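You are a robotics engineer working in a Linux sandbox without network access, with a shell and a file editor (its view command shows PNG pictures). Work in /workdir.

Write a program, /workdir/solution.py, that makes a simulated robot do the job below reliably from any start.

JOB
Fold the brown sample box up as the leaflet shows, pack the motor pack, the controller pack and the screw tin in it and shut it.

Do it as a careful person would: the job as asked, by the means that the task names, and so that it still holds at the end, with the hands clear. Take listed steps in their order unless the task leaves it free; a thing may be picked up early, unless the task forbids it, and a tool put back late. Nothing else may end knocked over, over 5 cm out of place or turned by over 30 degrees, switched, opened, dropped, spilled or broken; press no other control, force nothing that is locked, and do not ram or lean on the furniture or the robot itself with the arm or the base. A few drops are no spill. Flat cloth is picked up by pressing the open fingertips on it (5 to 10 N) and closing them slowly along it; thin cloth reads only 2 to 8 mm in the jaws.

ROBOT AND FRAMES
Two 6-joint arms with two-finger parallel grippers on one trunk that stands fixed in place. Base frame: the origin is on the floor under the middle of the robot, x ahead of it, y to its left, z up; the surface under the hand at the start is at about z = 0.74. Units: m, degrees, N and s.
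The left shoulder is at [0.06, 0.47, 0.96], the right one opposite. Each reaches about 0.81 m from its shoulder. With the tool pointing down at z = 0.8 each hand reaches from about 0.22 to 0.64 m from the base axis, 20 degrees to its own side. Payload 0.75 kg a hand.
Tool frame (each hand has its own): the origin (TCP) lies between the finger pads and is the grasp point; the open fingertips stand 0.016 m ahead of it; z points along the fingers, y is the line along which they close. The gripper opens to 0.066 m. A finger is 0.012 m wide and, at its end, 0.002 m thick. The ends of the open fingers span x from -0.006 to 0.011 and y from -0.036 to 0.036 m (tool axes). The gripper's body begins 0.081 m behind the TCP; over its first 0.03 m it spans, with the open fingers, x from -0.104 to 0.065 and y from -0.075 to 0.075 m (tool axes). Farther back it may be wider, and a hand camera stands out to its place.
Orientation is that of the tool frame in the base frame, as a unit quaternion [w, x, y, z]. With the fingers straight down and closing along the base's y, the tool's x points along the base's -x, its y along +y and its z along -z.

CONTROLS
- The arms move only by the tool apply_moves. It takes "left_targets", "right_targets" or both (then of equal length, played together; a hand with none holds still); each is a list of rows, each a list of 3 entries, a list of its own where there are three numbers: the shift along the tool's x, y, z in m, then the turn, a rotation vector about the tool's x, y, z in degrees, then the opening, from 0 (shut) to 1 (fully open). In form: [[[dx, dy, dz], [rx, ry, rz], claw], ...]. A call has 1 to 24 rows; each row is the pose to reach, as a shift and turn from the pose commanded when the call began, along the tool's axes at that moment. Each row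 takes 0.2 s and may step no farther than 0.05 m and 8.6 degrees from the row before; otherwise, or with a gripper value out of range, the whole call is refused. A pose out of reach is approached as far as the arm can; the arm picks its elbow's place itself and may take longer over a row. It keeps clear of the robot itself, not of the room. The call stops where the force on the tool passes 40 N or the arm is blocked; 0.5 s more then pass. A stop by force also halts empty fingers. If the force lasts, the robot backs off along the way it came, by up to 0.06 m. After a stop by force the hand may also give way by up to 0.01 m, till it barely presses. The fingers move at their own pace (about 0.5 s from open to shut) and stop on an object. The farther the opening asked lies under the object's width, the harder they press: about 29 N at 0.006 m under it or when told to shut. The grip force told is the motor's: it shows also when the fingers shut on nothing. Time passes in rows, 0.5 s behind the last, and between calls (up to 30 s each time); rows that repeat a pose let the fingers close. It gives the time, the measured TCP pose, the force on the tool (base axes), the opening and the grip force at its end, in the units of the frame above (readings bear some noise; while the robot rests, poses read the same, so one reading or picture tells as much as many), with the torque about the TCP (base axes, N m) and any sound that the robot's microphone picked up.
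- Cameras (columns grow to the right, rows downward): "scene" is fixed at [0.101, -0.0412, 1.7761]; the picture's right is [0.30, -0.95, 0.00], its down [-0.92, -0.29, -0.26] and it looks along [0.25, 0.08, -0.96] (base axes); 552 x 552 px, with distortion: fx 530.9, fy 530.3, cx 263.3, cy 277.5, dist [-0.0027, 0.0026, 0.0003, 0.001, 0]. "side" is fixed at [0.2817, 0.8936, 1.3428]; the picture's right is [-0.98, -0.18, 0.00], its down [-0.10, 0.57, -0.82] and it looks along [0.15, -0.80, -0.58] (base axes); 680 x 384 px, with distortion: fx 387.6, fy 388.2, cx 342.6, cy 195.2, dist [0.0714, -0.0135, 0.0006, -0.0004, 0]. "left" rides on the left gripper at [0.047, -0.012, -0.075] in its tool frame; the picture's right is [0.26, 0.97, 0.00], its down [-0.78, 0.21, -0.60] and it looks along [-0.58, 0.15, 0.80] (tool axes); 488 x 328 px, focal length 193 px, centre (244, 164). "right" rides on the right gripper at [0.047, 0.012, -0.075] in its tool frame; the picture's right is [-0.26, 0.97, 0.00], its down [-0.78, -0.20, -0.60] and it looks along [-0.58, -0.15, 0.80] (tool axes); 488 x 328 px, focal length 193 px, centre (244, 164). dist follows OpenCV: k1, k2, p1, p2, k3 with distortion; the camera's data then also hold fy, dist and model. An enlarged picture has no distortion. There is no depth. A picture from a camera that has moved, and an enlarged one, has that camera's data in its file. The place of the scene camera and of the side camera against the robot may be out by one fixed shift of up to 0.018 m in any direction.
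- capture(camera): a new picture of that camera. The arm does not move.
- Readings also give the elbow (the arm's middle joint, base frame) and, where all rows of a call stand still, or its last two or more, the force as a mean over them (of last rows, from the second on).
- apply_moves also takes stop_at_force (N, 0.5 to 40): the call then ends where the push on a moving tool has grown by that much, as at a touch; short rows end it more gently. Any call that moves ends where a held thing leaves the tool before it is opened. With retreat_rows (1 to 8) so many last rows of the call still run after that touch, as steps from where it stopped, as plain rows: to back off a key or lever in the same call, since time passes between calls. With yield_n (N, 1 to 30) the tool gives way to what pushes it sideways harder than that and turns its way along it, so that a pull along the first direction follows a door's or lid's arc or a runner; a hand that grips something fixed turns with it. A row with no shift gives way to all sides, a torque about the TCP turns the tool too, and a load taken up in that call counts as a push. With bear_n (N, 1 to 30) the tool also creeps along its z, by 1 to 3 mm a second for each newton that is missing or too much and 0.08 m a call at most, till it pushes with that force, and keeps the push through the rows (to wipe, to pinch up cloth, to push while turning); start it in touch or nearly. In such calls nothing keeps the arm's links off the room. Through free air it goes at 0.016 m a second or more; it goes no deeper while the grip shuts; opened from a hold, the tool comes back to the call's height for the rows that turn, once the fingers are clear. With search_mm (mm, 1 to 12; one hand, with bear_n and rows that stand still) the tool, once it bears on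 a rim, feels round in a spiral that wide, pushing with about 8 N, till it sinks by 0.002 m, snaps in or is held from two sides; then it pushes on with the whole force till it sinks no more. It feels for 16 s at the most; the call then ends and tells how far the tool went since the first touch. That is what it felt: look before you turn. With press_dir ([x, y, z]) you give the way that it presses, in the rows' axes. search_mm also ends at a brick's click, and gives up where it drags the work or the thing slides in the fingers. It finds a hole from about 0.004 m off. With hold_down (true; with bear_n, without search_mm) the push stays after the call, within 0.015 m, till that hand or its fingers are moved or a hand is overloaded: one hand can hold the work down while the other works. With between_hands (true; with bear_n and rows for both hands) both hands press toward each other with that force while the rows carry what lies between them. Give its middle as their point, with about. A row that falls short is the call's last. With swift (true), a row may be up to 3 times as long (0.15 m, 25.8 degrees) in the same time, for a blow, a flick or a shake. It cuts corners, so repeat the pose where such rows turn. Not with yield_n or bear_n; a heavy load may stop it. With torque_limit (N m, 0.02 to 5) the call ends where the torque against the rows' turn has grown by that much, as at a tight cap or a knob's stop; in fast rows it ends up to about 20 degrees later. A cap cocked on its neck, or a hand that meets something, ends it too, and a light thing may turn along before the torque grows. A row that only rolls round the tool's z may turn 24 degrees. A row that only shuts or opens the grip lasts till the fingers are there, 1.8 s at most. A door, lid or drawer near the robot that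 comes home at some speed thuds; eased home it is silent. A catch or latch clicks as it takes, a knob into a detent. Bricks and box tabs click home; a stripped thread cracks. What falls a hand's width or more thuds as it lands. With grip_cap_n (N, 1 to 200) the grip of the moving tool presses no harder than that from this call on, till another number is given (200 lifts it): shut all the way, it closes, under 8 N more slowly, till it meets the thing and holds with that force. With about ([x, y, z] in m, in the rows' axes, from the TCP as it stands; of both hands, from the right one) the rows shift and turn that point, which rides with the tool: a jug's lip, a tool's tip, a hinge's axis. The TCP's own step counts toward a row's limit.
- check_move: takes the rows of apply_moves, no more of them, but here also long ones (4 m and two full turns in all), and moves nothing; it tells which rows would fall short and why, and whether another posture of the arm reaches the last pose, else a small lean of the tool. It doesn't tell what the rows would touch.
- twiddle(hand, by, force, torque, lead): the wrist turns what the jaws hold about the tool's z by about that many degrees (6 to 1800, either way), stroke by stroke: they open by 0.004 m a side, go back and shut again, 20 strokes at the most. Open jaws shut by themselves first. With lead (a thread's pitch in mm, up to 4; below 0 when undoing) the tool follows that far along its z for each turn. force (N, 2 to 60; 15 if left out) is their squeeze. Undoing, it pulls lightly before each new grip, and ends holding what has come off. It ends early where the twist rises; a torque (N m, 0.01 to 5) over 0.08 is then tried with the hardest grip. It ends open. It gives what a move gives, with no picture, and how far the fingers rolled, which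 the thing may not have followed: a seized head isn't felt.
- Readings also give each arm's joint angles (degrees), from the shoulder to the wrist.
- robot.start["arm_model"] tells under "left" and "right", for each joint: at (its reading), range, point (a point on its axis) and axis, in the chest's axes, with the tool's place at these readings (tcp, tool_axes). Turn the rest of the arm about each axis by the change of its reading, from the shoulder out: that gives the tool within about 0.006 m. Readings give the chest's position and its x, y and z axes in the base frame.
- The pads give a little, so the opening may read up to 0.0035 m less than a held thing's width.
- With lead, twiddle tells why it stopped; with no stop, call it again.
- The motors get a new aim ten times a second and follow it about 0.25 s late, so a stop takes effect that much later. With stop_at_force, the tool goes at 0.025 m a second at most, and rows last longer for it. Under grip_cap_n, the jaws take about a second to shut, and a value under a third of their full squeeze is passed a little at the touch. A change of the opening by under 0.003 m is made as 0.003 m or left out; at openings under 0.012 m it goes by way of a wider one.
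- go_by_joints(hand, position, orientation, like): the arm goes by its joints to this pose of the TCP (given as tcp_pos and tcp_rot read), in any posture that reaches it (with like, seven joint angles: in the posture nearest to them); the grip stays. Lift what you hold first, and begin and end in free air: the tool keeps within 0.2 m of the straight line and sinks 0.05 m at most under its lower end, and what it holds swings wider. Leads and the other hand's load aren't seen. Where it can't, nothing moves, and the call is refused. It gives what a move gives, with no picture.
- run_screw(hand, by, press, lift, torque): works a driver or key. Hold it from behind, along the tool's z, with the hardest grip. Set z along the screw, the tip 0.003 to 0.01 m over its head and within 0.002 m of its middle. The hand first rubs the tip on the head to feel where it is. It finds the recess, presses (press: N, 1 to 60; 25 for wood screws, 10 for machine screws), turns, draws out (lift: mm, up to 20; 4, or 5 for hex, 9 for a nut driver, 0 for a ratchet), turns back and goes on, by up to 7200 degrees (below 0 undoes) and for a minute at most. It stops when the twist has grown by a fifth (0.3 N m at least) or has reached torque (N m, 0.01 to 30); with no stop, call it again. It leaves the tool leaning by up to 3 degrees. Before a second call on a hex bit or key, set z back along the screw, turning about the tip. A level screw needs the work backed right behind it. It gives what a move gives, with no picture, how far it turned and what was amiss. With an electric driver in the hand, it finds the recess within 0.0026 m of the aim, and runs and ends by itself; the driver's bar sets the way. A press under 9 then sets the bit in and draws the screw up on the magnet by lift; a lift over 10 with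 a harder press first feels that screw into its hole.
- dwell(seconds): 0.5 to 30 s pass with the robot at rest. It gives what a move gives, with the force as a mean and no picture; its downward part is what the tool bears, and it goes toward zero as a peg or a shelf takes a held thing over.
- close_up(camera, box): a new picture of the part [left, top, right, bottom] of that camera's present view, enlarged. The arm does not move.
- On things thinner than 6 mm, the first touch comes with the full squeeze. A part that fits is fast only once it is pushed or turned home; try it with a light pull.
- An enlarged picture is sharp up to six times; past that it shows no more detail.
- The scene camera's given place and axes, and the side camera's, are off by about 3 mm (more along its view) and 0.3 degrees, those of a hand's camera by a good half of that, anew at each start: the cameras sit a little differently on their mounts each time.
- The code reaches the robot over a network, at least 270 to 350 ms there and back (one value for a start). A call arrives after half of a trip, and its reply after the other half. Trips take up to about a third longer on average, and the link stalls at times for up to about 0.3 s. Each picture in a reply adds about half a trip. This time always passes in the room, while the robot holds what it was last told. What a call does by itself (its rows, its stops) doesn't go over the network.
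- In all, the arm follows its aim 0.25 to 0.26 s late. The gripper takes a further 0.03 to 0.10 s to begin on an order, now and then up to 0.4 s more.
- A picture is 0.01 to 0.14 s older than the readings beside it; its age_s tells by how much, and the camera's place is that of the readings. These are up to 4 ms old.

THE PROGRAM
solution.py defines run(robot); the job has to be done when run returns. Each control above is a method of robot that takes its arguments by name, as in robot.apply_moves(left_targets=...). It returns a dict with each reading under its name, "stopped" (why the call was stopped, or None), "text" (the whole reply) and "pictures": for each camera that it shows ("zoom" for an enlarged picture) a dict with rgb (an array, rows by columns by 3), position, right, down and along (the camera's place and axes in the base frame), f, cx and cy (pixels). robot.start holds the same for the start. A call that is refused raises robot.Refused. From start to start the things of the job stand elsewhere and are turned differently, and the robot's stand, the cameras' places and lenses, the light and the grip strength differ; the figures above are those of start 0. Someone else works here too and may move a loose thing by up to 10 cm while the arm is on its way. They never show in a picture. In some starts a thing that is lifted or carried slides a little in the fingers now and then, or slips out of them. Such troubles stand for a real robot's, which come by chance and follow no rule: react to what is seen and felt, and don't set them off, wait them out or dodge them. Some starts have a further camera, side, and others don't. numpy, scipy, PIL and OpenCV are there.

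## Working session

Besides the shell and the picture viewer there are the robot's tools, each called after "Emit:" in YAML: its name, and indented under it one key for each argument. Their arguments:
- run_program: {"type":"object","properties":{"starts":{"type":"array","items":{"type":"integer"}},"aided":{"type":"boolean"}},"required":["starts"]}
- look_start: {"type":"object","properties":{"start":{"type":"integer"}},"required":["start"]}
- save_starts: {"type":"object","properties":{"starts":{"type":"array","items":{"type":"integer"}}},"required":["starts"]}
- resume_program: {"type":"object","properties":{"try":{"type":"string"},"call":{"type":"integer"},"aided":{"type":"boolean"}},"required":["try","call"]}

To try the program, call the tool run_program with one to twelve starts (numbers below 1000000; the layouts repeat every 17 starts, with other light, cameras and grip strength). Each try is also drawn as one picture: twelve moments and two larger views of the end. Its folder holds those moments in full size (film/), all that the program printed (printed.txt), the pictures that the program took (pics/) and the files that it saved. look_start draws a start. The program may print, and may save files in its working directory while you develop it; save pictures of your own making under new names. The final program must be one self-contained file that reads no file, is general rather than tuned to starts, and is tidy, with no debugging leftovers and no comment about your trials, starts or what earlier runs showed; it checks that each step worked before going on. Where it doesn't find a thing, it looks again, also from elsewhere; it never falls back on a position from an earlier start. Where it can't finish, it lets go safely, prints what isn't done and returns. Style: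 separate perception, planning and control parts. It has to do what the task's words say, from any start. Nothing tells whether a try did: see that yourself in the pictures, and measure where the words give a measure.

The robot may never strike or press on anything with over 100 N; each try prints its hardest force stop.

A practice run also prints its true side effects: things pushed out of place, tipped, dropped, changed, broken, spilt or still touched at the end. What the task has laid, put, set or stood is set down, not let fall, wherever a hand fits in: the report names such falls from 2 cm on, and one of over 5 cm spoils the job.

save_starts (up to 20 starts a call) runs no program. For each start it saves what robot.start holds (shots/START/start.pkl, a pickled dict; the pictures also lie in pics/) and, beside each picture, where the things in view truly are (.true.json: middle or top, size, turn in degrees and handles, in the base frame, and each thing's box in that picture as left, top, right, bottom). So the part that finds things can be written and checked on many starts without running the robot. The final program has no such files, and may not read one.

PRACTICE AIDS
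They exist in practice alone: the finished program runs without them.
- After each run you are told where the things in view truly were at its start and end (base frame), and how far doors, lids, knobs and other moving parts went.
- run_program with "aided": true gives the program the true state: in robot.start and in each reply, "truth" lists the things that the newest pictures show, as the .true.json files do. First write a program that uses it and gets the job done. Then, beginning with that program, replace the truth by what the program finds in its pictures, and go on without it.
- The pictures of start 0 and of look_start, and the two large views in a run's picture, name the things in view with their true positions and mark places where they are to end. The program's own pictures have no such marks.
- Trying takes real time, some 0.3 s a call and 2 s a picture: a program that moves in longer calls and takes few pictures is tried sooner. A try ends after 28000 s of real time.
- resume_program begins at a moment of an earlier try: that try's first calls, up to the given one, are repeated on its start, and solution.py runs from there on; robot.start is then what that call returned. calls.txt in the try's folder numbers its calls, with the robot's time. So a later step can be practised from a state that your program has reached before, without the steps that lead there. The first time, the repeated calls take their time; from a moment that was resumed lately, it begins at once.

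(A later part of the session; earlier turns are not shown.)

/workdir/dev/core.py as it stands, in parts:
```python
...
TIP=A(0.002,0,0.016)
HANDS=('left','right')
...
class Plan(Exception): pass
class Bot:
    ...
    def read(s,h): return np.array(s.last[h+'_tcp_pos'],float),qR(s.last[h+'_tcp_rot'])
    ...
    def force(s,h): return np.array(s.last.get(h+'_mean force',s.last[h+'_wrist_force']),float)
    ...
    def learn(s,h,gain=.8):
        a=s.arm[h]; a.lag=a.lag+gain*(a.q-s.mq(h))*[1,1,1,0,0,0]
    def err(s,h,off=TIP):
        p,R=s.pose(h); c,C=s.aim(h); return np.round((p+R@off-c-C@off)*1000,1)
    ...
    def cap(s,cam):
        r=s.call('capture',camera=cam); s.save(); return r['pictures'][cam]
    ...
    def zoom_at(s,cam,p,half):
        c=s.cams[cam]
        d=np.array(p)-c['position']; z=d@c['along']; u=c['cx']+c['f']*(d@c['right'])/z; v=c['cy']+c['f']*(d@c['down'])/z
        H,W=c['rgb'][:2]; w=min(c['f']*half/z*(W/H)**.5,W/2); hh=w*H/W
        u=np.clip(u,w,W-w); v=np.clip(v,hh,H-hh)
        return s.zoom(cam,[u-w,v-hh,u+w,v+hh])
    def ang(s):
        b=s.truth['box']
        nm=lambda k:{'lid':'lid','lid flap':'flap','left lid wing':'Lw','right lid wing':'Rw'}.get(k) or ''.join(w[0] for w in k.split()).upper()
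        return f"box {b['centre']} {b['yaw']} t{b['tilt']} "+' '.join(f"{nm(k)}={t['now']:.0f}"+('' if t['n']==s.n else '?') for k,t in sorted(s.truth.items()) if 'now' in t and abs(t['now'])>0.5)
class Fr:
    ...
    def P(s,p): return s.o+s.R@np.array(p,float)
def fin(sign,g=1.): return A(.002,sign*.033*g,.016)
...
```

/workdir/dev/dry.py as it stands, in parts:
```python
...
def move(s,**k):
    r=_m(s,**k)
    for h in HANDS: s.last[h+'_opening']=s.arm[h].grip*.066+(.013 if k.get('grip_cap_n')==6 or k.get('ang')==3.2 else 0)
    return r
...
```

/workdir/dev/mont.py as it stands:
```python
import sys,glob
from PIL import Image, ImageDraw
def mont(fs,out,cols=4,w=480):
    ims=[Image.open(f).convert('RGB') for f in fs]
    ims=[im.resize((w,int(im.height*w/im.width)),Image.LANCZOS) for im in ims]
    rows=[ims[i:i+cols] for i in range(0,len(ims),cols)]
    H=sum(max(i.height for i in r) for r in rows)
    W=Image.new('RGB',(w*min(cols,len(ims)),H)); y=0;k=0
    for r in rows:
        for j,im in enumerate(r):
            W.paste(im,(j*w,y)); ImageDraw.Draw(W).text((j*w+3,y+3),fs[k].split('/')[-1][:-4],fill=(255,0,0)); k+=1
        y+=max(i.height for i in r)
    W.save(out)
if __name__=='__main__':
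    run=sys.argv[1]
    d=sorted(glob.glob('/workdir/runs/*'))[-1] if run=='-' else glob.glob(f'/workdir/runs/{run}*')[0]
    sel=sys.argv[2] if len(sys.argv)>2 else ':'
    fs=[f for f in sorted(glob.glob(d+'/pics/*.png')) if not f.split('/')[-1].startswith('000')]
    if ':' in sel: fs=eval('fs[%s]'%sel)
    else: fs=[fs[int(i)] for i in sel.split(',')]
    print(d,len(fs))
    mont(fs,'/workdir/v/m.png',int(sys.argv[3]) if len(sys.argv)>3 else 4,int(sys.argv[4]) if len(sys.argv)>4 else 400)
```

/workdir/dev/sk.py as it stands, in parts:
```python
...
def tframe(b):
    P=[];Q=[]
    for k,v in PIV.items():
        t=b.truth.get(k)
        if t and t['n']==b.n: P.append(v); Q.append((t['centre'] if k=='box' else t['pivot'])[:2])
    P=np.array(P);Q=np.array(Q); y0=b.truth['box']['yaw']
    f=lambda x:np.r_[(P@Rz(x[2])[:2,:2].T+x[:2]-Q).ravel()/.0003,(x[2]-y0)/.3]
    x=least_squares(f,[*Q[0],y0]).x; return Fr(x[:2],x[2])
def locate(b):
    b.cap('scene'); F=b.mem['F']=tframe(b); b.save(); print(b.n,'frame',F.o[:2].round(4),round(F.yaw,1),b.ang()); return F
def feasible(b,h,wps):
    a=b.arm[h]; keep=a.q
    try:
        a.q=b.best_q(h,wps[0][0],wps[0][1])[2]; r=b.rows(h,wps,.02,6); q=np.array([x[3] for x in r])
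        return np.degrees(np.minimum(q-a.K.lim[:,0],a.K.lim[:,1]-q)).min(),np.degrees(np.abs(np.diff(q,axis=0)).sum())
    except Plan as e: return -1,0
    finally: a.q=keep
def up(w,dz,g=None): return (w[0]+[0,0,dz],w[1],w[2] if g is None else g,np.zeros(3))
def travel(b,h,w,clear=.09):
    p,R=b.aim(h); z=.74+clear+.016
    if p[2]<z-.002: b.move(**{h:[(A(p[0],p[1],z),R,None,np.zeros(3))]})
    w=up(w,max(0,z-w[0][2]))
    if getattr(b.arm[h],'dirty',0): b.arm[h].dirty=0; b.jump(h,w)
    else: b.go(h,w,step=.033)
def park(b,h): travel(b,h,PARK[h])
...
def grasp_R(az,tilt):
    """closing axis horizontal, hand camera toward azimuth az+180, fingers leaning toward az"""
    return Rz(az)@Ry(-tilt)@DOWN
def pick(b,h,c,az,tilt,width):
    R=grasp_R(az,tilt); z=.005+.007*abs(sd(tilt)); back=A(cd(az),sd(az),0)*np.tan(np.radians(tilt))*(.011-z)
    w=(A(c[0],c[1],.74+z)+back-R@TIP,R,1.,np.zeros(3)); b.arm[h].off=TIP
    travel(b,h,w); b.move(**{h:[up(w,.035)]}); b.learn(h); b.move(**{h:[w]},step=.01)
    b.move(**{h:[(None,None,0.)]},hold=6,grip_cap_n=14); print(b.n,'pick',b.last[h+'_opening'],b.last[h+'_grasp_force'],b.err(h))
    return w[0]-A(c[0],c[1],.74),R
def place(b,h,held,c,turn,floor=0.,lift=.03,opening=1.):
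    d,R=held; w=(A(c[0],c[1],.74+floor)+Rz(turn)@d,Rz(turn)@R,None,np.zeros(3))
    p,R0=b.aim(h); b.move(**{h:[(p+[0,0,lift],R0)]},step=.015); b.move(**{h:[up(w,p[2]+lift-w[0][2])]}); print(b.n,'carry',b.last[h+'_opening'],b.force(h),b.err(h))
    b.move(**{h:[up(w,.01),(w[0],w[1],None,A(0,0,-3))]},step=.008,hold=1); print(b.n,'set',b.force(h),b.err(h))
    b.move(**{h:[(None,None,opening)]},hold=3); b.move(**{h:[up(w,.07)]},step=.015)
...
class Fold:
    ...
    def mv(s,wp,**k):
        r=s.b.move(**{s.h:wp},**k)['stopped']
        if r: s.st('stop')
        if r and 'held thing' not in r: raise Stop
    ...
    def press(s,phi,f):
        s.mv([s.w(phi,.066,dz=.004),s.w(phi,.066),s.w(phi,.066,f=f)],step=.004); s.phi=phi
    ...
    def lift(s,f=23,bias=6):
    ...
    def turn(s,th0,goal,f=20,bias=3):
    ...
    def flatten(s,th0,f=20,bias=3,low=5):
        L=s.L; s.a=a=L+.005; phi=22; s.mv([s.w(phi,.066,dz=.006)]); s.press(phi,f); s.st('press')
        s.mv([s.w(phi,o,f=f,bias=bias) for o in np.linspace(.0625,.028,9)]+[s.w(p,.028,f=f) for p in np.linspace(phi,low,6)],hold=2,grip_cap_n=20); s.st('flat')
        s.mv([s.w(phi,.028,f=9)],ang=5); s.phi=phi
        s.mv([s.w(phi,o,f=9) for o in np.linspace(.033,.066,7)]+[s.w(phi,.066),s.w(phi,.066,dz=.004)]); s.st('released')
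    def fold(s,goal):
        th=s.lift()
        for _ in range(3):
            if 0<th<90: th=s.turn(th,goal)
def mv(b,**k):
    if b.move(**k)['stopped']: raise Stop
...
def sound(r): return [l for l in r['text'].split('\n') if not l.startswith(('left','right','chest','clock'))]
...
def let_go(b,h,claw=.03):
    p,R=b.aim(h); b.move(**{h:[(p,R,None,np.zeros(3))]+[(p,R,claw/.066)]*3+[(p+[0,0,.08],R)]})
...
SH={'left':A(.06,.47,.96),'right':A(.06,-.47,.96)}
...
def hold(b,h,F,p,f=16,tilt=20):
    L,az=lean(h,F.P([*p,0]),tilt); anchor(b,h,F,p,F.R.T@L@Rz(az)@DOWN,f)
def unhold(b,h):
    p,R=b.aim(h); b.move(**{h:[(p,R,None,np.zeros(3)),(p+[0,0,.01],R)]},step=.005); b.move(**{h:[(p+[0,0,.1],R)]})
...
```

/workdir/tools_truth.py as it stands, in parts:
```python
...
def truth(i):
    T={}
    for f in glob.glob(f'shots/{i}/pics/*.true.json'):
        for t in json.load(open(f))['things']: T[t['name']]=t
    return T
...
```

```bash
cd /workdir; head -14 runs/048*/printed.txt | cut -c1-200; python3 dev/mont.py - -2: 2 700
```

```text
192 [ 0.3 -2.1 -1.8] [-1. -3.  5.] [] box [0.39, 0.0, 0.742] -2.0 t0 FW=90 IW=99 LBE=76 LFE=90? Lw=1 LS=89 RBE=75 RFE=90? RS=89 WT=80
193 [ 0.7 -1.7 -0.4] [ 1.  1. 18.] [] box [0.39, 0.0, 0.741] -2.0 t0 FW=90 IW=96 LBE=76 LFE=90? Lw=1 LS=89 RBE=75 RFE=90? RS=89 WT=83
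194 [-0.1 -0.3  1. ] [ 1.  1. -2.] [] box [0.389, -0.002, 0.742] -2.0 t0 FW=89 IW=94 LBE=76 LFE=90? Lw=1 LS=89 RBE=75 RFE=90? RS=89 WT=85
197 frame [ 0.389  -0.0021] -2.4 box [0.389, -0.002, 0.742] -2.0 t0 FW=89 IW=94 LBE=76 LFE=90? Lw=1 LS=89 RBE=75? RFE=90? RS=89 WT=85
fold flip -1 [20, 20]
201 pinch A [-15.9   0.9   2.6] Bz 0.8 op 0.0544 7.6 [ 2. -0. 26.] H 0.1 yaw -0.0 TH 0.7
203 lift 61.4 0.0457 0.0154 A [-13.    1.9   4.3] Bz 36.3 op 0.0466 6.0 [14. -8. 32.] H 3.3 yaw 0.3 TH 60.6
204 released A [-15.4   1.5   2.7] Bz 2.8 op 0.0659 0.0 [-4.  3.  2.] H -7.5 yaw -0.7 TH 28.2
206 press 0.0256 A [-28.4   1.9   2.6] Bz 2.4 op 0.0659 0.0 [-1.  1. 20.] H -7.4 yaw -0.8 TH 28.2
207 turn 33.0924 0.0417 89.377 A [-26.4   2.    4. ] Bz 25.3 op 0.0392 0.0 [ 6. -3. 24.] H -4.8 yaw -0.5 TH 84.4
208 over 0.0084 159.8302 A [-26.2   2.    4.2] Bz 9.7 op 0.0078 20.7 [ 7. -4. 24.] H -3.9 yaw -0.5 TH 153.8
209 released A [-26.2  -0.2   2.8] Bz 2.9 op 0.0659 0.3 [-3.  2.  3.] H -5.4 yaw -0.8 TH 83.7
212 press A [-48.4   4.1   3.5] Bz 27.3 op 0.0651 0.1 [-2.  1. 18.] H -4.7 yaw -0.6 TH 83.7
213 flat A [-42.5   2.4   2.9] Bz 5.5 op 0.0274 0.0 [-6.  4. 13.] H -1.7 yaw -0.5 TH 165.1
/workdir/runs/048_start0 2
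```

View /workdir/v/m.png

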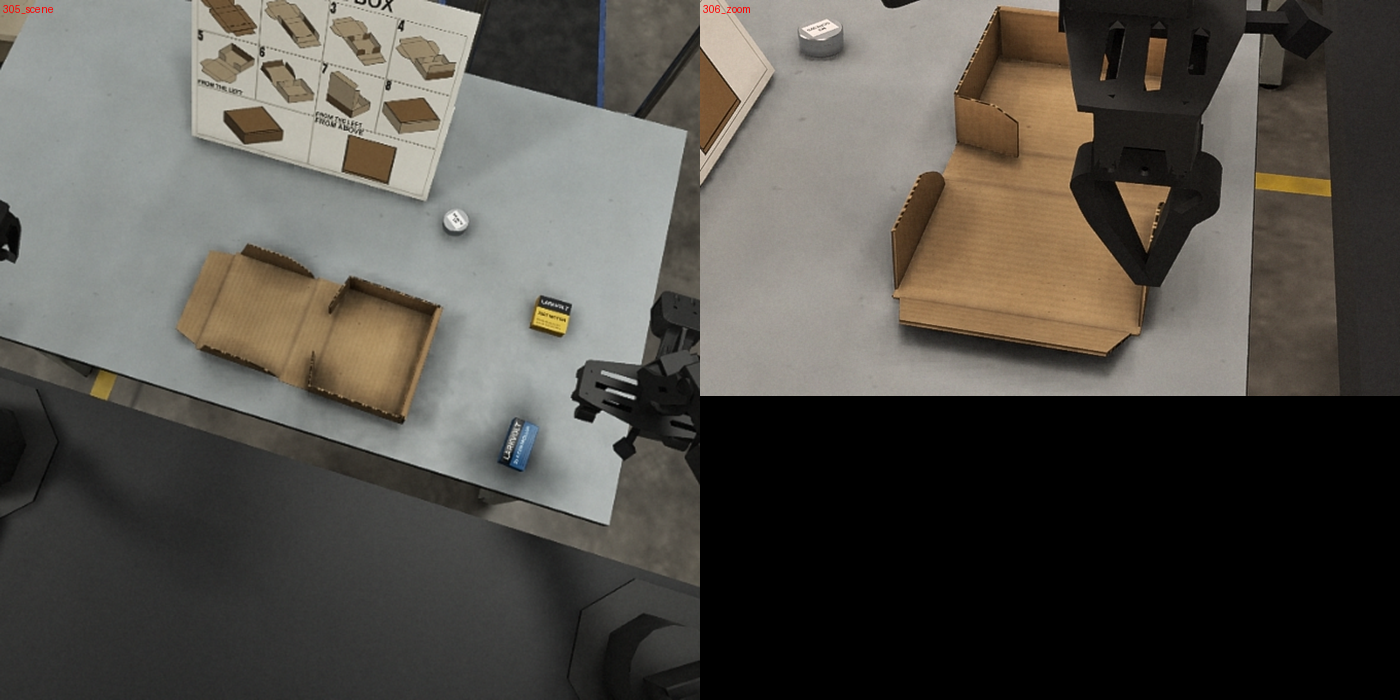

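```bash
cd /workdir; python3 - <<'E'
s=open('dev/sk.py').read()
s=s.replace("s.a=a=L+.005; phi=22; s.mv([s.w(phi,.066,dz=.006)]); s.press(phi,f)","s.a=a=L+.010; phi=22; s.mv([s.w(phi,.066,dz=.006)]); s.press(phi,f)")
s=s.replace("""    def fold(s,goal):
        th=s.lift()
        for _ in range(3):
            if 0<th<90: th=s.turn(th,goal)""","""    def relook(s):
        s.F=s.b.mem['F']=tframe(s.b); s.H=s.H0; return s.b.truth[s.name]['now']
    def above(s):
        s.a=.01; s.b.arm[s.h].off=fin(-s.sg); w=s.w(0,.066); travel(s.b,s.h,w); s.mv([up(w,.008)],step=.02); s.b.learn(s.h)
    def fold(s,goal):
        s.lift(); th=s.relook()
        for _ in range(3):
            if s.turn(th,goal)==99: break
            th=s.relook()
        return s.relook()""")
s+='''
# ---------------------------------------------------------------- lid
def u2(a): return A(cd(a),sd(a))
def n2(a): return A(sd(a),-cd(a))
def on_back(be,s,out=1.5): return A(76.5,1.5)+s*u2(be)+out*n2(be)
def on_lid(be,la,s,out=1.5): return on_back(be,49.2,0)+s*u2(be+la)+out*n2(be+la)
def on_flap(be,la,th,r,out=1.5): return on_lid(be,la,142.7,0)+r*u2(be+la+th)+out*n2(be+la+th)
def yz(p,X=0.): return A(X,p[0]/1000,p[1]/1000)
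def raise_lid(b,F,th0,h='left'):
    def w(be,la,th,fl,claw=0,r=14,out=0): return F.w(yz(on_flap(be,la,th,r,out)),Rx(be+la+th-90)@DOWN@Rz(fl),claw/66,F=[0,0,0])
    def path(fl):
        arc=[(be,0,th0-min(be,22)) for be in np.arange(0,88,4.)]; end=arc[-1]
        return [w(0,0,th0,fl,24,70,-3)],[w(0,0,th0,fl,24,out=-3),w(0,0,th0,fl,12),w(0,0,th0,fl,12)],[w(0,0,th0,fl)],[w(*a,fl) for a in arc],[w(be,0,th0-15,fl) for be in np.arange(end[0],47,-4.)],[w(48,0,th0-15,fl,20)]*3+[w(48,0,th0-15,fl,20,70)]
    sc={f:feasible(b,h,sum(path(f),[])) for f in(0,180)}; fl=max(sc,key=lambda f:sc[f][0]); print(sc); P=path(fl)
    b.arm[h].off=TIP; travel(b,h,P[0][0]); mv(b,**{h:P[0]}); b.learn(h)
    for seg,k in zip(P[1:],(dict(grip_cap_n=200),dict(grip_cap_n=14),{},{},{})):
        r=b.move(**{h:seg},step=.015,ang=5,**k); print(b.n,b.err(h),b.force(h).round(),b.last[h+'_opening'],r['stopped'],lidang(b))
def lidang(b): return ' '.join(x for x in b.ang().split() if x[:2] not in('LF','RF','FW','IW','WT'))
'''
open('dev/sk.py','w').write(s)
E
cat > solution.py <<'E'
import sys; sys.path.insert(0,'/workdir/dev')
from sk import *
def run(robot):
    b=Bot(robot,('048_start0',251)); F=b.mem['F']
    W=Fold(b,'left',F,(.0885,.21),0,.0395,name='right lid wing'); W.above(); W.flatten(84); W.relook(); F=W.F
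    W=Fold(b,'left',F,(0,.2684),90,.0406,name='lid flap',roll=35); W.above(); W.turn(20.4,105); th=W.relook(); F=W.F
    if th<45: W.turn(th,105); th=W.relook(); F=W.F
    if th<5: th=53
    hold(b,'right',F,(0,-.04),tilt=25); print('RAISE',b.n)
    raise_lid(b,F,th); unhold(b,'right'); park(b,'left'); park(b,'right'); F=locate(b)
    b.zoom_at('side',F.P([0,0.1,.06]),.2)
E
python3 dev/dry.py 0 -v | tail -12 | cut -c1-200
```

```text
266 press 0.0219 A [-21.9  -0.    3. ] Bz 3.0 op 0.066 0.0 [ 0.  1. -0.] H 0.0 yaw 0.0 TH 20.4
267 turn 33.1775 0.0482 72.4 A [-23.6  -0.    3. ] Bz 31.6 op 0.052179599271803066 0.0 [ 0.  1. -0.] H 0.0 yaw 0.0 TH 20.4
268 released A [-23.6  -0.    3. ] Bz 3.0 op 0.066 0.0 [ 0.  1. -0.] H -1.6 yaw 0.0 TH 20.4
272 anchor [ 0.5 -0.2 -0.1] [-0. -0.  0.]
RAISE 272
{0: (np.float64(20.752821932287063), np.float64(713.0794351107417)), 180: (-1, 0)}
276 [ 0. -0.  0.] [-1.  0. -0.] 0.012 None box [0.382, 0.159, 0.741] 25.0 t0 flap=20 Rw=83
277 [ 0. -0.  0.] [-1.  0. -0.] 0.0 None box [0.382, 0.159, 0.741] 25.0 t0 flap=20 Rw=83
279 [ 0.  0. -0.] [-1.  0. -0.] 0.0 None box [0.382, 0.159, 0.741] 25.0 t0 flap=20 Rw=83
280 [ 0. -0.  0.] [-1.  0. -0.] 0.0 None box [0.382, 0.159, 0.741] 25.0 t0 flap=20 Rw=83
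281 [-0. -0. -0.] [-1.  0. -0.] 0.02 None box [0.382, 0.159, 0.741] 25.0 t0 flap=20 Rw=83
dry ok
```

Emit:
resume_program:
  try: "048_start0"
  call: 251
  aided: true

```text
start 0: the program crashed; ended at 683 s after 24 calls; force stops 0; side effects: sample box is still touched; sample box flap is still touched; sample box roll is still touched; picture: runs/049_start0/film.png
truly, at the start (base frame, m): brown sample box middle [0.382, 0.159, 0.741], turned 25.0 degrees; motor pack middle [0.466, -0.169, 0.751], turned -46.0 degrees; brown sample box inside top [0.381, 0.16, 0.743], turned 25.0 degrees; controller pack middle [0.306, -0.26, 0.75], turned -6.0 degrees; screw tin middle [0.634, -0.077, 0.75], turned 50.0 degrees; brown sample box left front ear middle [0.32, 0.017, 0.741], turned to -0.0 degrees (shut 90.0, open 0.0); brown sample box left side middle [0.276, 0.11, 0.741], turned to 0.0 degrees (shut 90.0, open 0.0); brown sample box front wall middle [0.424, 0.067, 0.741], turned to -0.0 degrees (shut 90.0, open 0.0); brown sample box wall top middle [0.436, 0.041, 0.741], turned to -0.0 degrees (shut 90.0, open 0.0); brown sample box inner wall middle [0.448, 0.016, 0.741], turned to -0.0 degrees (shut 90.0, open 0.0); brown sample box left back ear middle [0.234, 0.201, 0.741], turned to 0.0 degrees (shut 90.0, open 0.0); brown sample box back wall middle [0.339, 0.25, 0.741], turned to -0.0 degrees (shut 90.0, open 0.0); brown sample box right front ear middle [0.53, 0.114, 0.741], turned to -0.0 degrees (shut 90.0, open 0.0); brown sample box right side middle [0.487, 0.207, 0.741], turned to 0.0 degrees (shut 90.0, open 0.0); brown sample box right back ear middle [0.445, 0.299, 0.741], turned to 0.0 degrees (shut 90.0, open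 0.0); brown sample box left lid wing middle [0.202, 0.296, 0.741], turned to 0.0 degrees (shut 90.0, open 0.0)
truly, at the end (base frame, m): brown sample box middle [0.38, -0.016, 0.755], turned -2.0 degrees; motor pack middle [0.52, -0.263, 0.751], turned -90.0 degrees; brown sample box inside top [0.38, -0.015, 0.757], turned -2.0 degrees; controller pack middle [0.306, -0.26, 0.75], turned -6.0 degrees; screw tin middle [0.634, -0.077, 0.75], turned 50.0 degrees; brown sample box lid flap middle [0.384, 0.087, 0.943], turned to 49.6 degrees (shut 90.0, open 0.0); brown sample box inner wall middle [0.377, -0.089, 0.767], turned to 87.4 degrees (shut 90.0, open 0.0); brown sample box front wall middle [0.376, -0.096, 0.766], turned to 89.3 degrees (shut 90.0, open 0.0); brown sample box wall top middle [0.376, -0.097, 0.79], turned to 91.8 degrees (shut 90.0, open 0.0); brown sample box right front ear middle [0.439, -0.095, 0.766], turned to 89.6 degrees (shut 90.0, open 0.0); brown sample box left side middle [0.288, -0.017, 0.779], turned to 89.4 degrees (shut 90.0, open 0.0); brown sample box right side middle [0.471, -0.024, 0.779], turned to 89.4 degrees (shut 90.0, open 0.0); brown sample box lid middle [0.385, 0.104, 0.859], turned to 68.4 degrees (shut 90.0, open 0.0); brown sample box left back ear middle [0.318, 0.061, 0.793], turned to 76.5 degrees (shut 90.0, open 0.0); brown sample box right lid wing middle [0.469, 0.081, 0.861], turned to 95.0 degrees (shut 90.0, open 0.0); brown sample box right back ear middle [0.448, 0.055, 0.793], turned to 75.7 degrees (shut 90.0, open 0.0)
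truly, parts that move: brown sample box left front ear turns from 90 (shut) to 0 (open) degrees: -0 at the start, -0 to -0 on the way, -0 at the end; brown sample box left side turns from 90 (shut) to 0 (open) degrees: 0 at the start, 0 to 89.4 on the way, 89.4 at the end; brown sample box front wall turns from 90 (shut) to 0 (open) degrees: -0 at the start, -0 to 89.8 on the way, 89.3 at the end; brown sample box wall top turns from 90 (shut) to 0 (open) degrees: -0 at the start, -0 to 91.8 on the way, 91.8 at the end; brown sample box inner wall turns from 90 (shut) to 0 (open) degrees: -0 at the start, -0 to 99 on the way, 87.4 at the end; brown sample box left back ear turns from 90 (shut) to 0 (open) degrees: 0 at the start, 0 to 76.5 on the way, 76.5 at the end; brown sample box back wall turns from 90 (shut) to 0 (open) degrees: -0 at the start, -3.3 to -0 on the way, -3.3 at the end; brown sample box right front ear turns from 90 (shut) to 0 (open) degrees: -0 at the start, -0 to 89.6 on the way, 89.6 at the end
fold flip 1 [20, -1]
255 press A [-49.8  -1.8   3.5] Bz 27.5 op 0.0644 0.0 [ 1. -1. 29.] H 0.2 yaw -0.1 TH 82.9
256 flat A [-51.4  -1.    3.5] Bz 5.8 op 0.0278 0.1 [-6.  4. 27.] H -2.7 yaw 0.4 TH 172.0
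258 released A [-47.7  -3.5   8.4] Bz 33.2 op 0.0659 0.1 [-0. -2. -2.] H -0.1 yaw 0.1 TH 95.0
fold flip 1 [24, 20]
262 press 0.0219 A [-27.3   0.5   2.5] Bz 1.2 op 0.0655 0.0 [ 1. -0. 25.] H -1.1 yaw -0.1 TH 19.7
263 turn 33.1775 0.0482 72.4 A [-27.3   1.2   3.9] Bz 28.4 op 0.0459 0.1 [ 3.  2. 22.] H -1.0 yaw 0.0 TH 86.1
264 released A [-27.3   1.1   3. ] Bz 2.0 op 0.0659 0.0 [-1. -3.  5.] H -2.4 yaw -0.1 TH 46.2
268 anchor [ 2.8  4.2 27.1] [-0.6  6.6  5.3]
RAISE 268
{0: (-1, 0), 180: (-1, 0)}
272 [ 3.1 -8.3  5.3] [-3.  0.  1.] 0.0118 None box [0.38, -0.016, 0.755] -2.0 t10 BW=-3? LBE=76 Lw=91 LS=89 lid=-1 flap=46 RBE=75? Rw=95 RS=89
273 [ 4.6 -8.   5.1] [-2.  0.  2.] 0.0007 None box [0.38, -0.016, 0.755] -2.0 t10 BW=-3? LBE=76 Lw=91 LS=89 lid=-1 flap=46 RBE=75? Rw=95 RS=89
275 [4.4 0.5 8.7] [-5.  7. -2.] 0.0007 None box [0.38, -0.016, 0.755] -2.0 t10 BW=-3? LBE=76 Lw=91? LS=89 lid=68 flap=50 RBE=76 Rw=95 RS=89
Traceback (most recent call last):
  File "solution.py", line 10, in run
    raise_lid(b,F,th); unhold(b,'right'); park(b,'left'); park(b,'right'); F=locate(b)
    ~~~~~~~~~^^^^^^^^
  File "/workdir/dev/sk.py", line 264, in raise_lid
    r=b.move(**{h:seg},step=.015,ang=5,**k); print(b.n,b.err(h),b.force(h).round(),b.last[h+'_opening'],r['stopped'],lidang(b))
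  File "/workdir/dev/core.py", line 75, in move
    P={h:s.rows(h,kw.pop(h),min(step,.033),min(ang,6.5),comp) for h in HANDS if h in kw}
         ~~~~~~^^^^^^^^^^^^^^^^^^^^^^^^^^^^^^^^^^^^^^^^^^^^^^
  File "/workdir/dev/core.py", line 68, in rows
    if e>5e-4 or marg<1 or np.abs(q2-q).max()>.7: raise Plan(f'{h} cannot reach {p+(t-p)*i/n} e={e:.4f} q={np.degrees(q2).round()} from {np.degrees(q).round()}')
                                                  ^^^^^^^^^^^^^^^^^^^^^^^^^^^^^^^^^^^^^^^^^^^^^^^^^^^^^^^^^^^^^^^^^^^^^^^^^^^^^^^^^^^^^^^^^^^^^^^^^^^^^^^^^^^^^^^
core.Plan: left cannot reach [0.3855 0.0708 0.9595] e=0.0024 q=[ 56.  65.   5. -17. 127.  46.] from [ 55.  53.  26. -13. 118.  50.]
```

```bash
cd /workdir; python3 dev/mont.py - -2: 2 700
```

```text
/workdir/runs/049_start0 1
```

View /workdir/v/m.png

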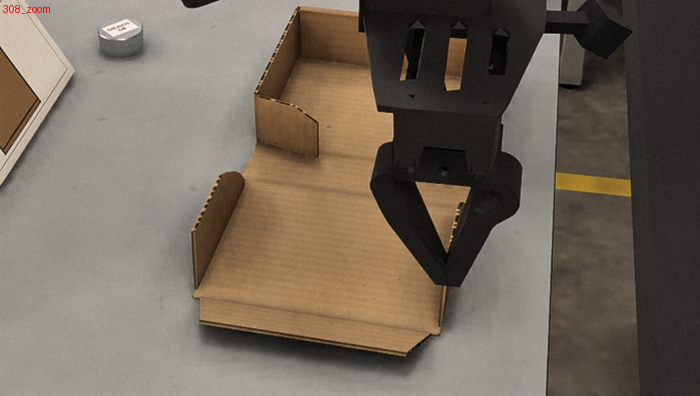

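```bash
cd /workdir; python3 - <<'E'
s=open('dev/sk.py').read()
s=s[:s.index('def raise_lid')]
s+='''def lidang(b): return ' '.join(x for x in b.ang().split() if x[:2] not in('LF','RF','FW','IW','WT','LS','RS'))
def choose(b,h,paths,need=4):
    best=None
    for k,P in paths:
        m=feasible(b,h,sum(P,[]))[0]
        if m>need: print('chose',k,round(m)); return P
    raise Plan('no variant')
def pinch_front(b,F,h='right',X=.03):
    def w(z,claw,fl,t,f=0): return F.w([X,-.0735,z],Ry(-t)@DOWN@Rz(fl),claw/66,F=[0,0,-f])
    P=choose(b,h,(((fl,t),[[w(.07,30,fl,t)],[w(.02,30,fl,t),w(.02,18,fl,t)],[w(.02,0,fl,t)],[w(.02,0,fl,t,6)]]) for t in(0,12) for fl in(0,180)))
    b.arm[h].off=TIP; travel(b,h,P[0][0]); mv(b,**{h:P[0]}); b.learn(h); mv(b,**{h:P[1]},grip_cap_n=200); mv(b,**{h:P[2]},grip_cap_n=18); mv(b,**{h:P[3]})
def raise_path(F,th0,fl,X,rho,top):
    def w(be,la,th,claw=0,r=14,out=0): return F.w(yz(on_flap(be,la,th,r,out),X),Rx(be+la+th-90)@Ry(-rho)@DOWN@Rz(fl),claw/66,F=[0,0,0])
    def leg(a,c,n): return [w(*(A(*a)+(A(*c)-A(*a))*t)) for t in np.linspace(0,1,n)[1:]]
    k=[(0,0,th0),(3,30,th0-15),(5,64,th0-20),(top-12,12,th0-20),(top*.55-4,28,th0-10)]
    return [[w(0,0,th0,24,70,-3)],[w(0,0,th0,24,out=-3),w(0,0,th0,12),w(0,0,th0,12)],[w(0,0,th0)],leg(k[0],k[1],6)+leg(k[1],k[2],7),leg(k[2],k[3],12),leg(k[3],k[4],8),[w(*k[4],20)]*3+[w(*k[4],20,70)]]
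def raise_lid(b,F,th0,h='left'):
    P=choose(b,h,(((top,rho,fl),raise_path(F,th0,fl,-.04,rho,top)) for top in(97,87,77) for rho in(0,15) for fl in(0,180)))
    b.arm[h].off=TIP; travel(b,h,P[0][0]); mv(b,**{h:P[0]}); b.learn(h)
    for seg,k in zip(P[1:],(dict(grip_cap_n=200),dict(grip_cap_n=14),{},{},{},{})):
        r=b.move(**{h:seg},step=.015,ang=5,**k); print(b.n,b.err(h),b.force(h).round(),b.last[h+'_opening'],r['stopped'],lidang(b))
def straddle(F,Ap,Bp,fl,X,rho,f=(0,0,0)):
    d=Bp-Ap; op=min(np.hypot(*d),66); T=np.degrees(np.arctan2(-d[1],d[0])); sg=-1 if fl==0 else 1
    return F.w(yz(Ap,X),Rx(-T)@Ry(-rho)@DOWN@Rz(fl),op/66,A(.002,sg*op/2000,.016),F=f)
def push_path(F,fl,X,rho,be0,la0):
    S=lambda a,c,f=(0,0,0):straddle(F,a,c,fl,X,rho,f)
    def free(be,la,s,out,T=66): a=on_lid(be,la,s,out); return S(a,a+40*A(cd(T),-sd(T)))
    def both(la,s,z=38,fb=1.5): return S(on_lid(90,la,s,2.5),on_back(90,z,2.5),(0,-fb,0))
    return [[free(be0,la0,62,40,58)],[free(be0,la0,60,8,60),free(60,la0+2,48,2.5,63),free(75,la0+3,36,2.5),both(35,28)],[both(40,30),both(46,36),both(52,44),both(58,50)],[both(62,52)],[both(66,52)],[both(74,52)],[both(82,52,fb=0)],[free(90,70,52,25,35)]]
def shut(b,F,be0,la0,th0):
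    L=choose(b,'left',(((rho,fl),push_path(F,fl,0,rho,be0,la0)) for rho in(0,15,30) for fl in(0,180)))
    def rp(fl,rho):
        w=lambda p,T=48,f=(0,0,0):F.w(yz(p),Rx(T)@Ry(-rho)@DOWN@Rz(fl),0.,F=f)
        fp=lambda la,th,out=3,r=21,f=0:w(on_flap(90,la,th,r,out),f=(0,*(-f*n2(90+la+th))))
        return [[w((-100,45))],[w((-80,32))],[w((-110,45)),w((-120,100)),w((-100,132)),fp(58,th0,14)],[fp(58,th0),fp(60,60,f=1),fp(62,75,f=2)],[fp(65,90,f=3),fp(69,106,f=4)],[fp(74,105,f=4),fp(78,102,f=4)],
                [w((-80,66)),w((-80,100),30),w(on_lid(90,78,128,14),25)],[w(on_lid(90,84,128,3),25,(0,0,-2)),w(on_lid(90,90,128,3),25,(0,0,-3)),w(on_lid(90,90,128,3),25,(0,0,-10))],[w(on_lid(90,90,128,6),25)],[w(on_lid(90,90,128,50),25)]]
    R=choose(b,'right',(((rho,fl),rp(fl,rho)) for rho in(0,15) for fl in(0,180)))
    def do(t,**k):
        r=b.move(step=.008,ang=4,**k); print(b.n,t,*[(b.err(h),b.force(h).round()) for h in HANDS if h in k],r['stopped'],sound(r),lidang(b))
    b.arm['right'].off=TIP; b.arm['left'].off=TIP
    travel(b,'right',R[0][0]); mv(b,right=R[0],grip_cap_n=200); b.learn('right'); do('stop',right=R[1])
    travel(b,'left',up(L[0][0],0),.06) if 0 else None
    w=L[0][0]; travel(b,'left',(w[0]+F.R@A(0,.06,0),*w[1:])); mv(b,left=L[0],grip_cap_n=200); b.learn('left')
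    do('wall',left=L[1]); do('wings',left=L[2]); b.zoom_at('side',F.P([0,0,.08]),.13); do('over',right=R[2])
    do('flap1',right=R[3],left=L[3]); do('flap2',right=R[4],left=L[4]); b.zoom_at('scene',F.P([0,0,.08]),.13); do('in',right=R[5],left=L[5])
    do('top',right=R[6]); do('home',right=R[7],left=L[6]); do('leftoff',left=L[7]); do('ease',right=R[8]); do('off',right=R[9])
SLOT={'motor pack':(-.036,.026),'controller pack':(.042,.012),'screw tin':(-.03,-.03)}
def pack(b,F,name,h='right'):
    t=b.truth[name]; c=t['centre']; print(name,t)
    azs={'motor pack':t['yaw']+np.arange(0,360,90),'controller pack':t['yaw']+np.arange(0,360,180),'screw tin':np.arange(0,360,15)}[name]
    goal=F.P([*SLOT[name],0])
    for tilt in(0,10,20,30):
      for sg in(1,-1):
        for az in azs:
          for azp in(F.yaw+90,F.yaw-90):
            def w(c,az,dz): R=grasp_R(az,tilt*sg); return (A(c[0],c[1],.747+dz)-R@TIP,R,1.)
            if feasible(b,h,[w(c,az,.1),w(c,az,0)])[0]>4 and feasible(b,h,[w(c,az,.0),w(c,az,.07),w(goal,azp,.07),w(goal,azp,0)])[0]>4:
                print('grasp',az,azp,tilt*sg); held=pick(b,h,c,az,tilt*sg,0); place(b,h,held,goal,azp-az,.003,.07,min(1,(b.last[h+'_opening']+.011)/.066)); return
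    raise Plan(name)
'''
open('dev/sk.py','w').write(s)
E
cat > solution.py <<'E'
import sys; sys.path.insert(0,'/workdir/dev')
from sk import *
def run(robot):
    b=Bot(robot,('049_start0',264)); park(b,'left'); F=locate(b)
    for n in SLOT: pack(b,F,n)
    park(b,'right'); F=locate(b); b.zoom_at('scene',F.P([0,0,.02]),.13); print('PACKED',b.n)
    pinch_front(b,F); raise_lid(b,F,46); let_go(b,'right'); park(b,'left'); park(b,'right'); F=locate(b)
    b.zoom_at('side',F.P([0,0.1,.06]),.2); print('RAISED',b.n)
    if b.truth['lid']['now']<1: shut(b,F,42,30,46)
E
python3 dev/dry.py 0 -v | cut -c1-170
```

```text
motor pack {'name': 'motor pack', 'centre': [0.466, -0.169, 0.751], 'size': [0.052, 0.052, 0.022], 'yaw': -46.0, 'tilt': 0, 'foot_top_z': [0.74, 0.762], 'box': [364, 243,
grasp -46.0 87.56306053496218 0
270 pick 0.0 0.0 [ 0. -0. -0.]
272 carry 0.0 [ 0.5 -0.2 -0.1] [ 0.  0. -0.]
273 set [ 0.5 -0.2 -0.1] [0. 0. 0.]
controller pack {'name': 'controller pack', 'centre': [0.306, -0.26, 0.75], 'size': [0.072, 0.038, 0.02], 'yaw': -6.0, 'tilt': 0, 'foot_top_z': [0.74, 0.76], 'box': [392,
grasp -6.0 -92.43693946503782 0
280 pick 0.0 0.0 [0. 0. 0.]
282 carry 0.0 [ 0.5 -0.2 -0.1] [0. 0. 0.]
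283 set [ 0.5 -0.2 -0.1] [ 0.  0. -0.]
screw tin {'name': 'screw tin', 'centre': [0.634, -0.077, 0.75], 'size': [0.042, 0.042, 0.02], 'yaw': 50.0, 'tilt': 0, 'foot_top_z': [0.74, 0.76], 'box': [349, 164, 370, 
[] Plan('screw tin')
```

```bash
cd /workdir; python3 - <<'E'
s=open('dev/sk.py').read()
s=s.replace("    for tilt in(0,10,20,30):\n      for sg","    for tilt in(0,10,20):\n      for sg")
s=s.replace("    raise Plan(name)\n","""    d=A(*c)-SH[h]; az=np.degrees(np.arctan2(d[1],d[0])); held=pick(b,h,c,az,40,0); place(b,h,held,(.5,-.16),0)
    b.truth[name]['centre']=[.5,-.16,.75]; b.cap('scene'); pack(b,F,name,h)
""")
open('dev/sk.py','w').write(s)
E
python3 dev/dry.py 0 -v | cut -c1-150 | tail -32
```

```text
motor pack {'name': 'motor pack', 'centre': [0.466, -0.169, 0.751], 'size': [0.052, 0.052, 0.022], 'yaw': -46.0, 'tilt': 0, 'foot_top_z': [0.74, 0.762
grasp -46.0 87.56306053496218 0
270 pick 0.0 0.0 [ 0. -0. -0.]
272 carry 0.0 [ 0.5 -0.2 -0.1] [ 0.  0. -0.]
273 set [ 0.5 -0.2 -0.1] [0. 0. 0.]
controller pack {'name': 'controller pack', 'centre': [0.306, -0.26, 0.75], 'size': [0.072, 0.038, 0.02], 'yaw': -6.0, 'tilt': 0, 'foot_top_z': [0.74,
grasp -6.0 -92.43693946503782 0
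280 pick 0.0 0.0 [0. 0. 0.]
282 carry 0.0 [ 0.5 -0.2 -0.1] [0. 0. 0.]
283 set [ 0.5 -0.2 -0.1] [ 0.  0. -0.]
screw tin {'name': 'screw tin', 'centre': [0.634, -0.077, 0.75], 'size': [0.042, 0.042, 0.02], 'yaw': 50.0, 'tilt': 0, 'foot_top_z': [0.74, 0.76], 'bo
290 pick 0.0 0.0 [-0.  0.  0.]
[('sk.py', 41), ('dry.py', 22), ('core.py', 75), ('core.py', 68)] Plan('right cannot reach [ 0.4938 -0.1642  0.793 ] e=0.0000 q=[ 36.  33. 109.  33.  
```

```bash
cd /workdir; sed -i 's/pick(b,h,c,az,40,0); place(b,h,held,(.5,-.16),0)/pick(b,h,c,az,35,0); place(b,h,held,(.55,-.15),0)/; s/=\[.5,-.16,.75\]/=[.55,-.15,.75]/' dev/sk.py
python3 dev/dry.py 0 -v | cut -c1-150 | tail -36
```

```text
282 carry 0.0 [ 0.5 -0.2 -0.1] [0. 0. 0.]
283 set [ 0.5 -0.2 -0.1] [ 0.  0. -0.]
screw tin {'name': 'screw tin', 'centre': [0.634, -0.077, 0.75], 'size': [0.042, 0.042, 0.02], 'yaw': 50.0, 'tilt': 0, 'foot_top_z': [0.74, 0.76], 'bo
290 pick 0.0 0.0 [ 0. -0.  0.]
292 carry 0.0 [ 0.5 -0.2 -0.1] [-0.  0. -0.]
293 set [ 0.5 -0.2 -0.1] [ 0. -0. -0.]
screw tin {'name': 'screw tin', 'centre': [0.55, -0.15, 0.75], 'size': [0.042, 0.042, 0.02], 'yaw': 50.0, 'tilt': 0, 'foot_top_z': [0.74, 0.76], 'box'
grasp 0 87.56306053496218 0
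301 pick 0.0 0.0 [ 0. -0.  0.]
303 carry 0.0 [ 0.5 -0.2 -0.1] [-0.  0. -0.]
304 set [ 0.5 -0.2 -0.1] [0. 0. 0.]
PACKED 309
chose (0, 0) 24
chose (97, 15, 0) 6
317 [ 0. -0.  0.] [-1.  0. -0.] 0.012 None box [0.382, 0.159, 0.741] 25.0 t0 flap=46 Rw=95
318 [ 0. -0.  0.] [-1.  0. -0.] 0.0 None box [0.382, 0.159, 0.741] 25.0 t0 flap=46 Rw=95
319 [-0.  0.  0.] [-1.  0. -0.] 0.0 None box [0.382, 0.159, 0.741] 25.0 t0 flap=46 Rw=95
320 [ 0.  0. -0.] [-1.  0. -0.] 0.0 None box [0.382, 0.159, 0.741] 25.0 t0 flap=46 Rw=95
321 [ 0. -0. -0.] [-1.  0. -0.] 0.0 None box [0.382, 0.159, 0.741] 25.0 t0 flap=46 Rw=95
322 [-0.  0.  0.] [-1.  0. -0.] 0.02 None box [0.382, 0.159, 0.741] 25.0 t0 flap=46 Rw=95
RAISED 326
chose (0, 0) 28
chose (0, 0) 35
329 stop (array([ 0.,  0., -0.]), array([ 0., -0., -0.])) None [''] box [0.382, 0.159, 0.741] 25.0 t0 flap=46 Rw=95
332 wall (array([-0.,  0.,  0.]), array([-1.,  0., -0.])) None [''] box [0.382, 0.159, 0.741] 25.0 t0 flap=46 Rw=95
333 wings (array([0., 0., 0.]), array([-1.,  0., -0.])) None [''] box [0.382, 0.159, 0.741] 25.0 t0 flap=46 Rw=95
335 over (array([-0., -0., -0.]), array([ 0., -0., -0.])) None [''] box [0.382, 0.159, 0.741] 25.0 t0 flap=46 Rw=95
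336 flap1 (array([0., 0., 0.]), array([-1.,  0., -0.])) (array([-0.,  0.,  0.]), array([ 0., -0., -0.])) None [''] box [0.382, 0.159, 0.741] 25.0 t0 f
337 flap2 (array([-0.,  0.,  0.]), array([-1.,  0., -0.])) (array([0., 0., 0.]), array([ 0., -0., -0.])) None [''] box [0.382, 0.159, 0.741] 25.0 t0 f
339 in (array([-0.,  0., -0.]), array([-1.,  0., -0.])) (array([-0., -0.,  0.]), array([ 0., -0., -0.])) None [''] box [0.382, 0.159, 0.741] 25.0 t0 f
340 top (array([-0.,  0.,  0.]), array([ 0., -0., -0.])) None [''] box [0.382, 0.159, 0.741] 25.0 t0 flap=46 Rw=95
341 home (array([ 0., -0.,  0.]), array([-1.,  0., -0.])) (array([-0.,  0., -0.]), array([ 0., -0., -0.])) None [''] box [0.382, 0.159, 0.741] 25.0 t0
342 leftoff (array([-0.,  0., -0.]), array([-1.,  0., -0.])) None [''] box [0.382, 0.159, 0.741] 25.0 t0 flap=46 Rw=95
343 ease (array([-0., -0.,  0.]), array([ 0., -0., -0.])) None [''] box [0.382, 0.159, 0.741] 25.0 t0 flap=46 Rw=95
344 off (array([ 0., -0.,  0.]), array([ 0., -0., -0.])) None [''] box [0.382, 0.159, 0.741] 25.0 t0 flap=46 Rw=95
dry ok
```

```bash
cd /workdir; sed -i "s/    if b.truth\['lid'\]\['now'\]<1: shut(b,F,42,30,46)/    shut(b,F,*[b.truth[k]['now'] for k in('back wall','lid','lid flap')]); park(b,'left'); park(b,'right'); b.call('dwell',seconds=3); F=locate(b); b.zoom_at('side',F.P([0,0,.04]),.14)/" solution.py; tail -2 solution.py
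```

```text
    b.zoom_at('side',F.P([0,0.1,.06]),.2); print('RAISED',b.n)
    shut(b,F,*[b.truth[k]['now'] for k in('back wall','lid','lid flap')]); park(b,'left'); park(b,'right'); b.call('dwell',seconds=3); F=locate(b); b.zoom_at('side',F.P([0,0,.04]),.14)
```

Emit:
resume_program:
  try: "049_start0"
  call: 264
  aided: true

```text
start 0: the program crashed; ended at 849 s after 72 calls; force stops 1, the hardest at 54 N; side effects: sample box lid is still touched; picture: runs/050_start0/film.png
truly, at the start (base frame, m): brown sample box middle [0.382, 0.159, 0.741], turned 25.0 degrees; motor pack middle [0.466, -0.169, 0.751], turned -46.0 degrees; brown sample box inside top [0.381, 0.16, 0.743], turned 25.0 degrees; controller pack middle [0.306, -0.26, 0.75], turned -6.0 degrees; screw tin middle [0.634, -0.077, 0.75], turned 50.0 degrees; brown sample box left front ear middle [0.32, 0.017, 0.741], turned to -0.0 degrees (shut 90.0, open 0.0); brown sample box left side middle [0.276, 0.11, 0.741], turned to 0.0 degrees (shut 90.0, open 0.0); brown sample box front wall middle [0.424, 0.067, 0.741], turned to -0.0 degrees (shut 90.0, open 0.0); brown sample box wall top middle [0.436, 0.041, 0.741], turned to -0.0 degrees (shut 90.0, open 0.0); brown sample box inner wall middle [0.448, 0.016, 0.741], turned to -0.0 degrees (shut 90.0, open 0.0); brown sample box left back ear middle [0.234, 0.201, 0.741], turned to 0.0 degrees (shut 90.0, open 0.0); brown sample box back wall middle [0.339, 0.25, 0.741], turned to -0.0 degrees (shut 90.0, open 0.0); brown sample box right front ear middle [0.53, 0.114, 0.741], turned to -0.0 degrees (shut 90.0, open 0.0); brown sample box right side middle [0.487, 0.207, 0.741], turned to 0.0 degrees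 (shut 90.0, open 0.0); brown sample box right back ear middle [0.445, 0.299, 0.741], turned to 0.0 degrees (shut 90.0, open 0.0); brown sample box left lid wing middle [0.202, 0.296, 0.741], turned to 0.0 degrees (shut 90.0, open 0.0)
truly, at the end (base frame, m): brown sample box middle [0.289, 0.095, 0.742], turned 2.0 degrees; motor pack middle [0.482, -0.206, 0.751], turned -54.0 degrees; brown sample box inside top [0.289, 0.097, 0.743], turned 2.0 degrees; controller pack middle [0.275, -0.344, 0.75], turned 8.0 degrees; screw tin middle [0.346, -0.042, 0.75], turned 139.0 degrees; brown sample box wall top middle [0.293, 0.021, 0.791], turned to 84.2 degrees (shut 90.0, open 0.0); brown sample box front wall middle [0.293, 0.018, 0.766], turned to 89.4 degrees (shut 90.0, open 0.0); brown sample box inner wall middle [0.292, 0.025, 0.767], turned to 94.9 degrees (shut 90.0, open 0.0); brown sample box lid middle [0.281, 0.287, 0.767], turned to 21.2 degrees (shut 90.0, open 0.0); brown sample box lid flap middle [0.278, 0.366, 0.809], turned to 30.8 degrees (shut 90.0, open 0.0); brown sample box right front ear middle [0.355, 0.024, 0.767], turned to 89.6 degrees (shut 90.0, open 0.0); brown sample box left front ear middle [0.23, 0.019, 0.767], turned to 89.6 degrees (shut 90.0, open 0.0); brown sample box right lid wing middle [0.367, 0.287, 0.786], turned to 94.8 degrees (shut 90.0, open 0.0); brown sample box left lid wing middle [0.195, 0.28, 0.786], turned to 90.6 degrees (shut 90.0, open 0.0); brown sample box right side middle [0.381, 0.099, 0.766], turned to 88.9 degrees (shut 90.0, open 0.0); brown sample box left side middle [0.198, 0.091, 0.766], turned to 89.0 degrees (shut 90.0, open 0.0)
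truly, parts that move: brown sample box left front ear turns from 90 (shut) to 0 (open) degrees: -0 at the start, -0 to 90 on the way, 89.6 at the end; brown sample box left side turns from 90 (shut) to 0 (open) degrees: 0 at the start, 0 to 89 on the way, 89 at the end; brown sample box front wall turns from 90 (shut) to 0 (open) degrees: -0 at the start, -0 to 90.5 on the way, 89.4 at the end; brown sample box wall top turns from 90 (shut) to 0 (open) degrees: -0 at the start, -0 to 85.1 on the way, 84.2 at the end; brown sample box inner wall turns from 90 (shut) to 0 (open) degrees: -0 at the start, -0 to 95.7 on the way, 94.9 at the end; brown sample box left back ear turns from 90 (shut) to 0 (open) degrees: 0 at the start, 0 to 76.9 on the way, 76.9 at the end; brown sample box back wall turns from 90 (shut) to 0 (open) degrees: -0 at the start, -0 to -0 on the way, 0 at the end; brown sample box right front ear turns from 90 (shut) to 0 (open) degrees: -0 at the start, -0 to 90 on the way, 89.6 at the end
88 0
304 pick 0.0411 13.0 [ 1.4  1.2 -4.8]
306 carry 0.0411 [ 3.4  5.8 -1.5] [1.5 5.8 0.1]
307 set [-0.3 -1.7  0.6] [-1.1  1.8 -7.2]
312 frame [0.292  0.0973] 2.2 box [0.292, 0.097, 0.742] 2.0 t0 FW=89 IW=95 LBE=76 LFE=90? Lw=91 LS=89? flap=46 RBE=75 RFE=90? Rw=95 RS=89? WT=84
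PACKED 313
chose (0, 0) 15
chose (97, 0, 0) 19
321 [12.1 -4.6  2.7] [-1. -1.  2.] 0.0122 None box [0.292, 0.096, 0.742] 2.0 t0 LBE=76? Lw=91 flap=48 RBE=75? Rw=95
322 [13.7 -2.7  1.6] [-1.  1.  1.] 0.0022 None box [0.292, 0.096, 0.742] 2.0 t0 LBE=76? Lw=91 lid=1 flap=44 RBE=75? Rw=95
323 [ 7.5 -3.  10.4] [-1.  3. -1.] 0.0022 None box [0.29, 0.095, 0.744] 3.0 t2 LBE=76? Lw=91 lid=53 flap=24 RBE=75? Rw=95
324 [ 8.5  1.3 15. ] [-2.  8. -5.] 0.0022 None box [0.289, 0.098, 0.765] 4.0 t18 LBE=76? Lw=91 lid=78 flap=10 RBE=75? Rw=95
325 [ 6.6 -4.  11.4] [ 2. -4. -3.] 0.0022 None box [0.289, 0.099, 0.755] 3.0 t10 LBE=76? Lw=91 lid=59 flap=25 RBE=75? Rw=95
326 [ 5.1 -1.6 14.3] [-2.  4. -1.] 0.0204 None box [0.29, 0.096, 0.742] 2.0 t0 LBE=77 Lw=91 lid=59? flap=25? RBE=76 Rw=95?
330 frame [0.2893 0.0953] 2.5 box [0.289, 0.095, 0.741] 2.0 t0 FW=89 IW=95 LBE=77 LFE=90? Lw=91 LS=89? lid=28 flap=31 RBE=76 RFE=90 Rw=95 RS=89? WT=84
RAISED 331
chose (0, 0) 25
chose (0, 0) 31
334 stop (array([ 1. , -0.7, -1.6]), array([-2., -2.,  2.])) None [] box [0.289, 0.095, 0.741] 2.0 t0 LBE=77 Lw=91? lid=28? flap=31 RBE=76 Rw=95?
STOP 336 stopped in row 6 (left hand): the force on the tool passed its limit at 54 N (the readings are from after the stop); the commanded pose is now the measured one
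Traceback (most recent call last):
  File "solution.py", line 9, in run
    shut(b,F,*[b.truth[k]['now'] for k in('back wall','lid','lid flap')]); park(b,'left'); park(b,'right'); b.call('dwell',seconds=3); F=locate(b); b.zoom_at('side',F.P([0,0,.04]),.14)
    ~~~~^^^^^^^^^^^^^^^^^^^^^^^^^^^^^^^^^^^^^^^^^^^^^^^^^^^^^^^^^^^^^^^^^
  File "/workdir/dev/sk.py", line 298, in shut
    w=L[0][0]; travel(b,'left',(w[0]+F.R@A(0,.06,0),*w[1:])); mv(b,left=L[0],grip_cap_n=200); b.learn('left')
                                                              ~~^^^^^^^^^^^^^^^^^^^^^^^^^^^^
  File "/workdir/dev/sk.py", line 143, in mv
    if b.move(**k)['stopped']: raise Stop
                               ^^^^^^^^^^
sk.Stop
```

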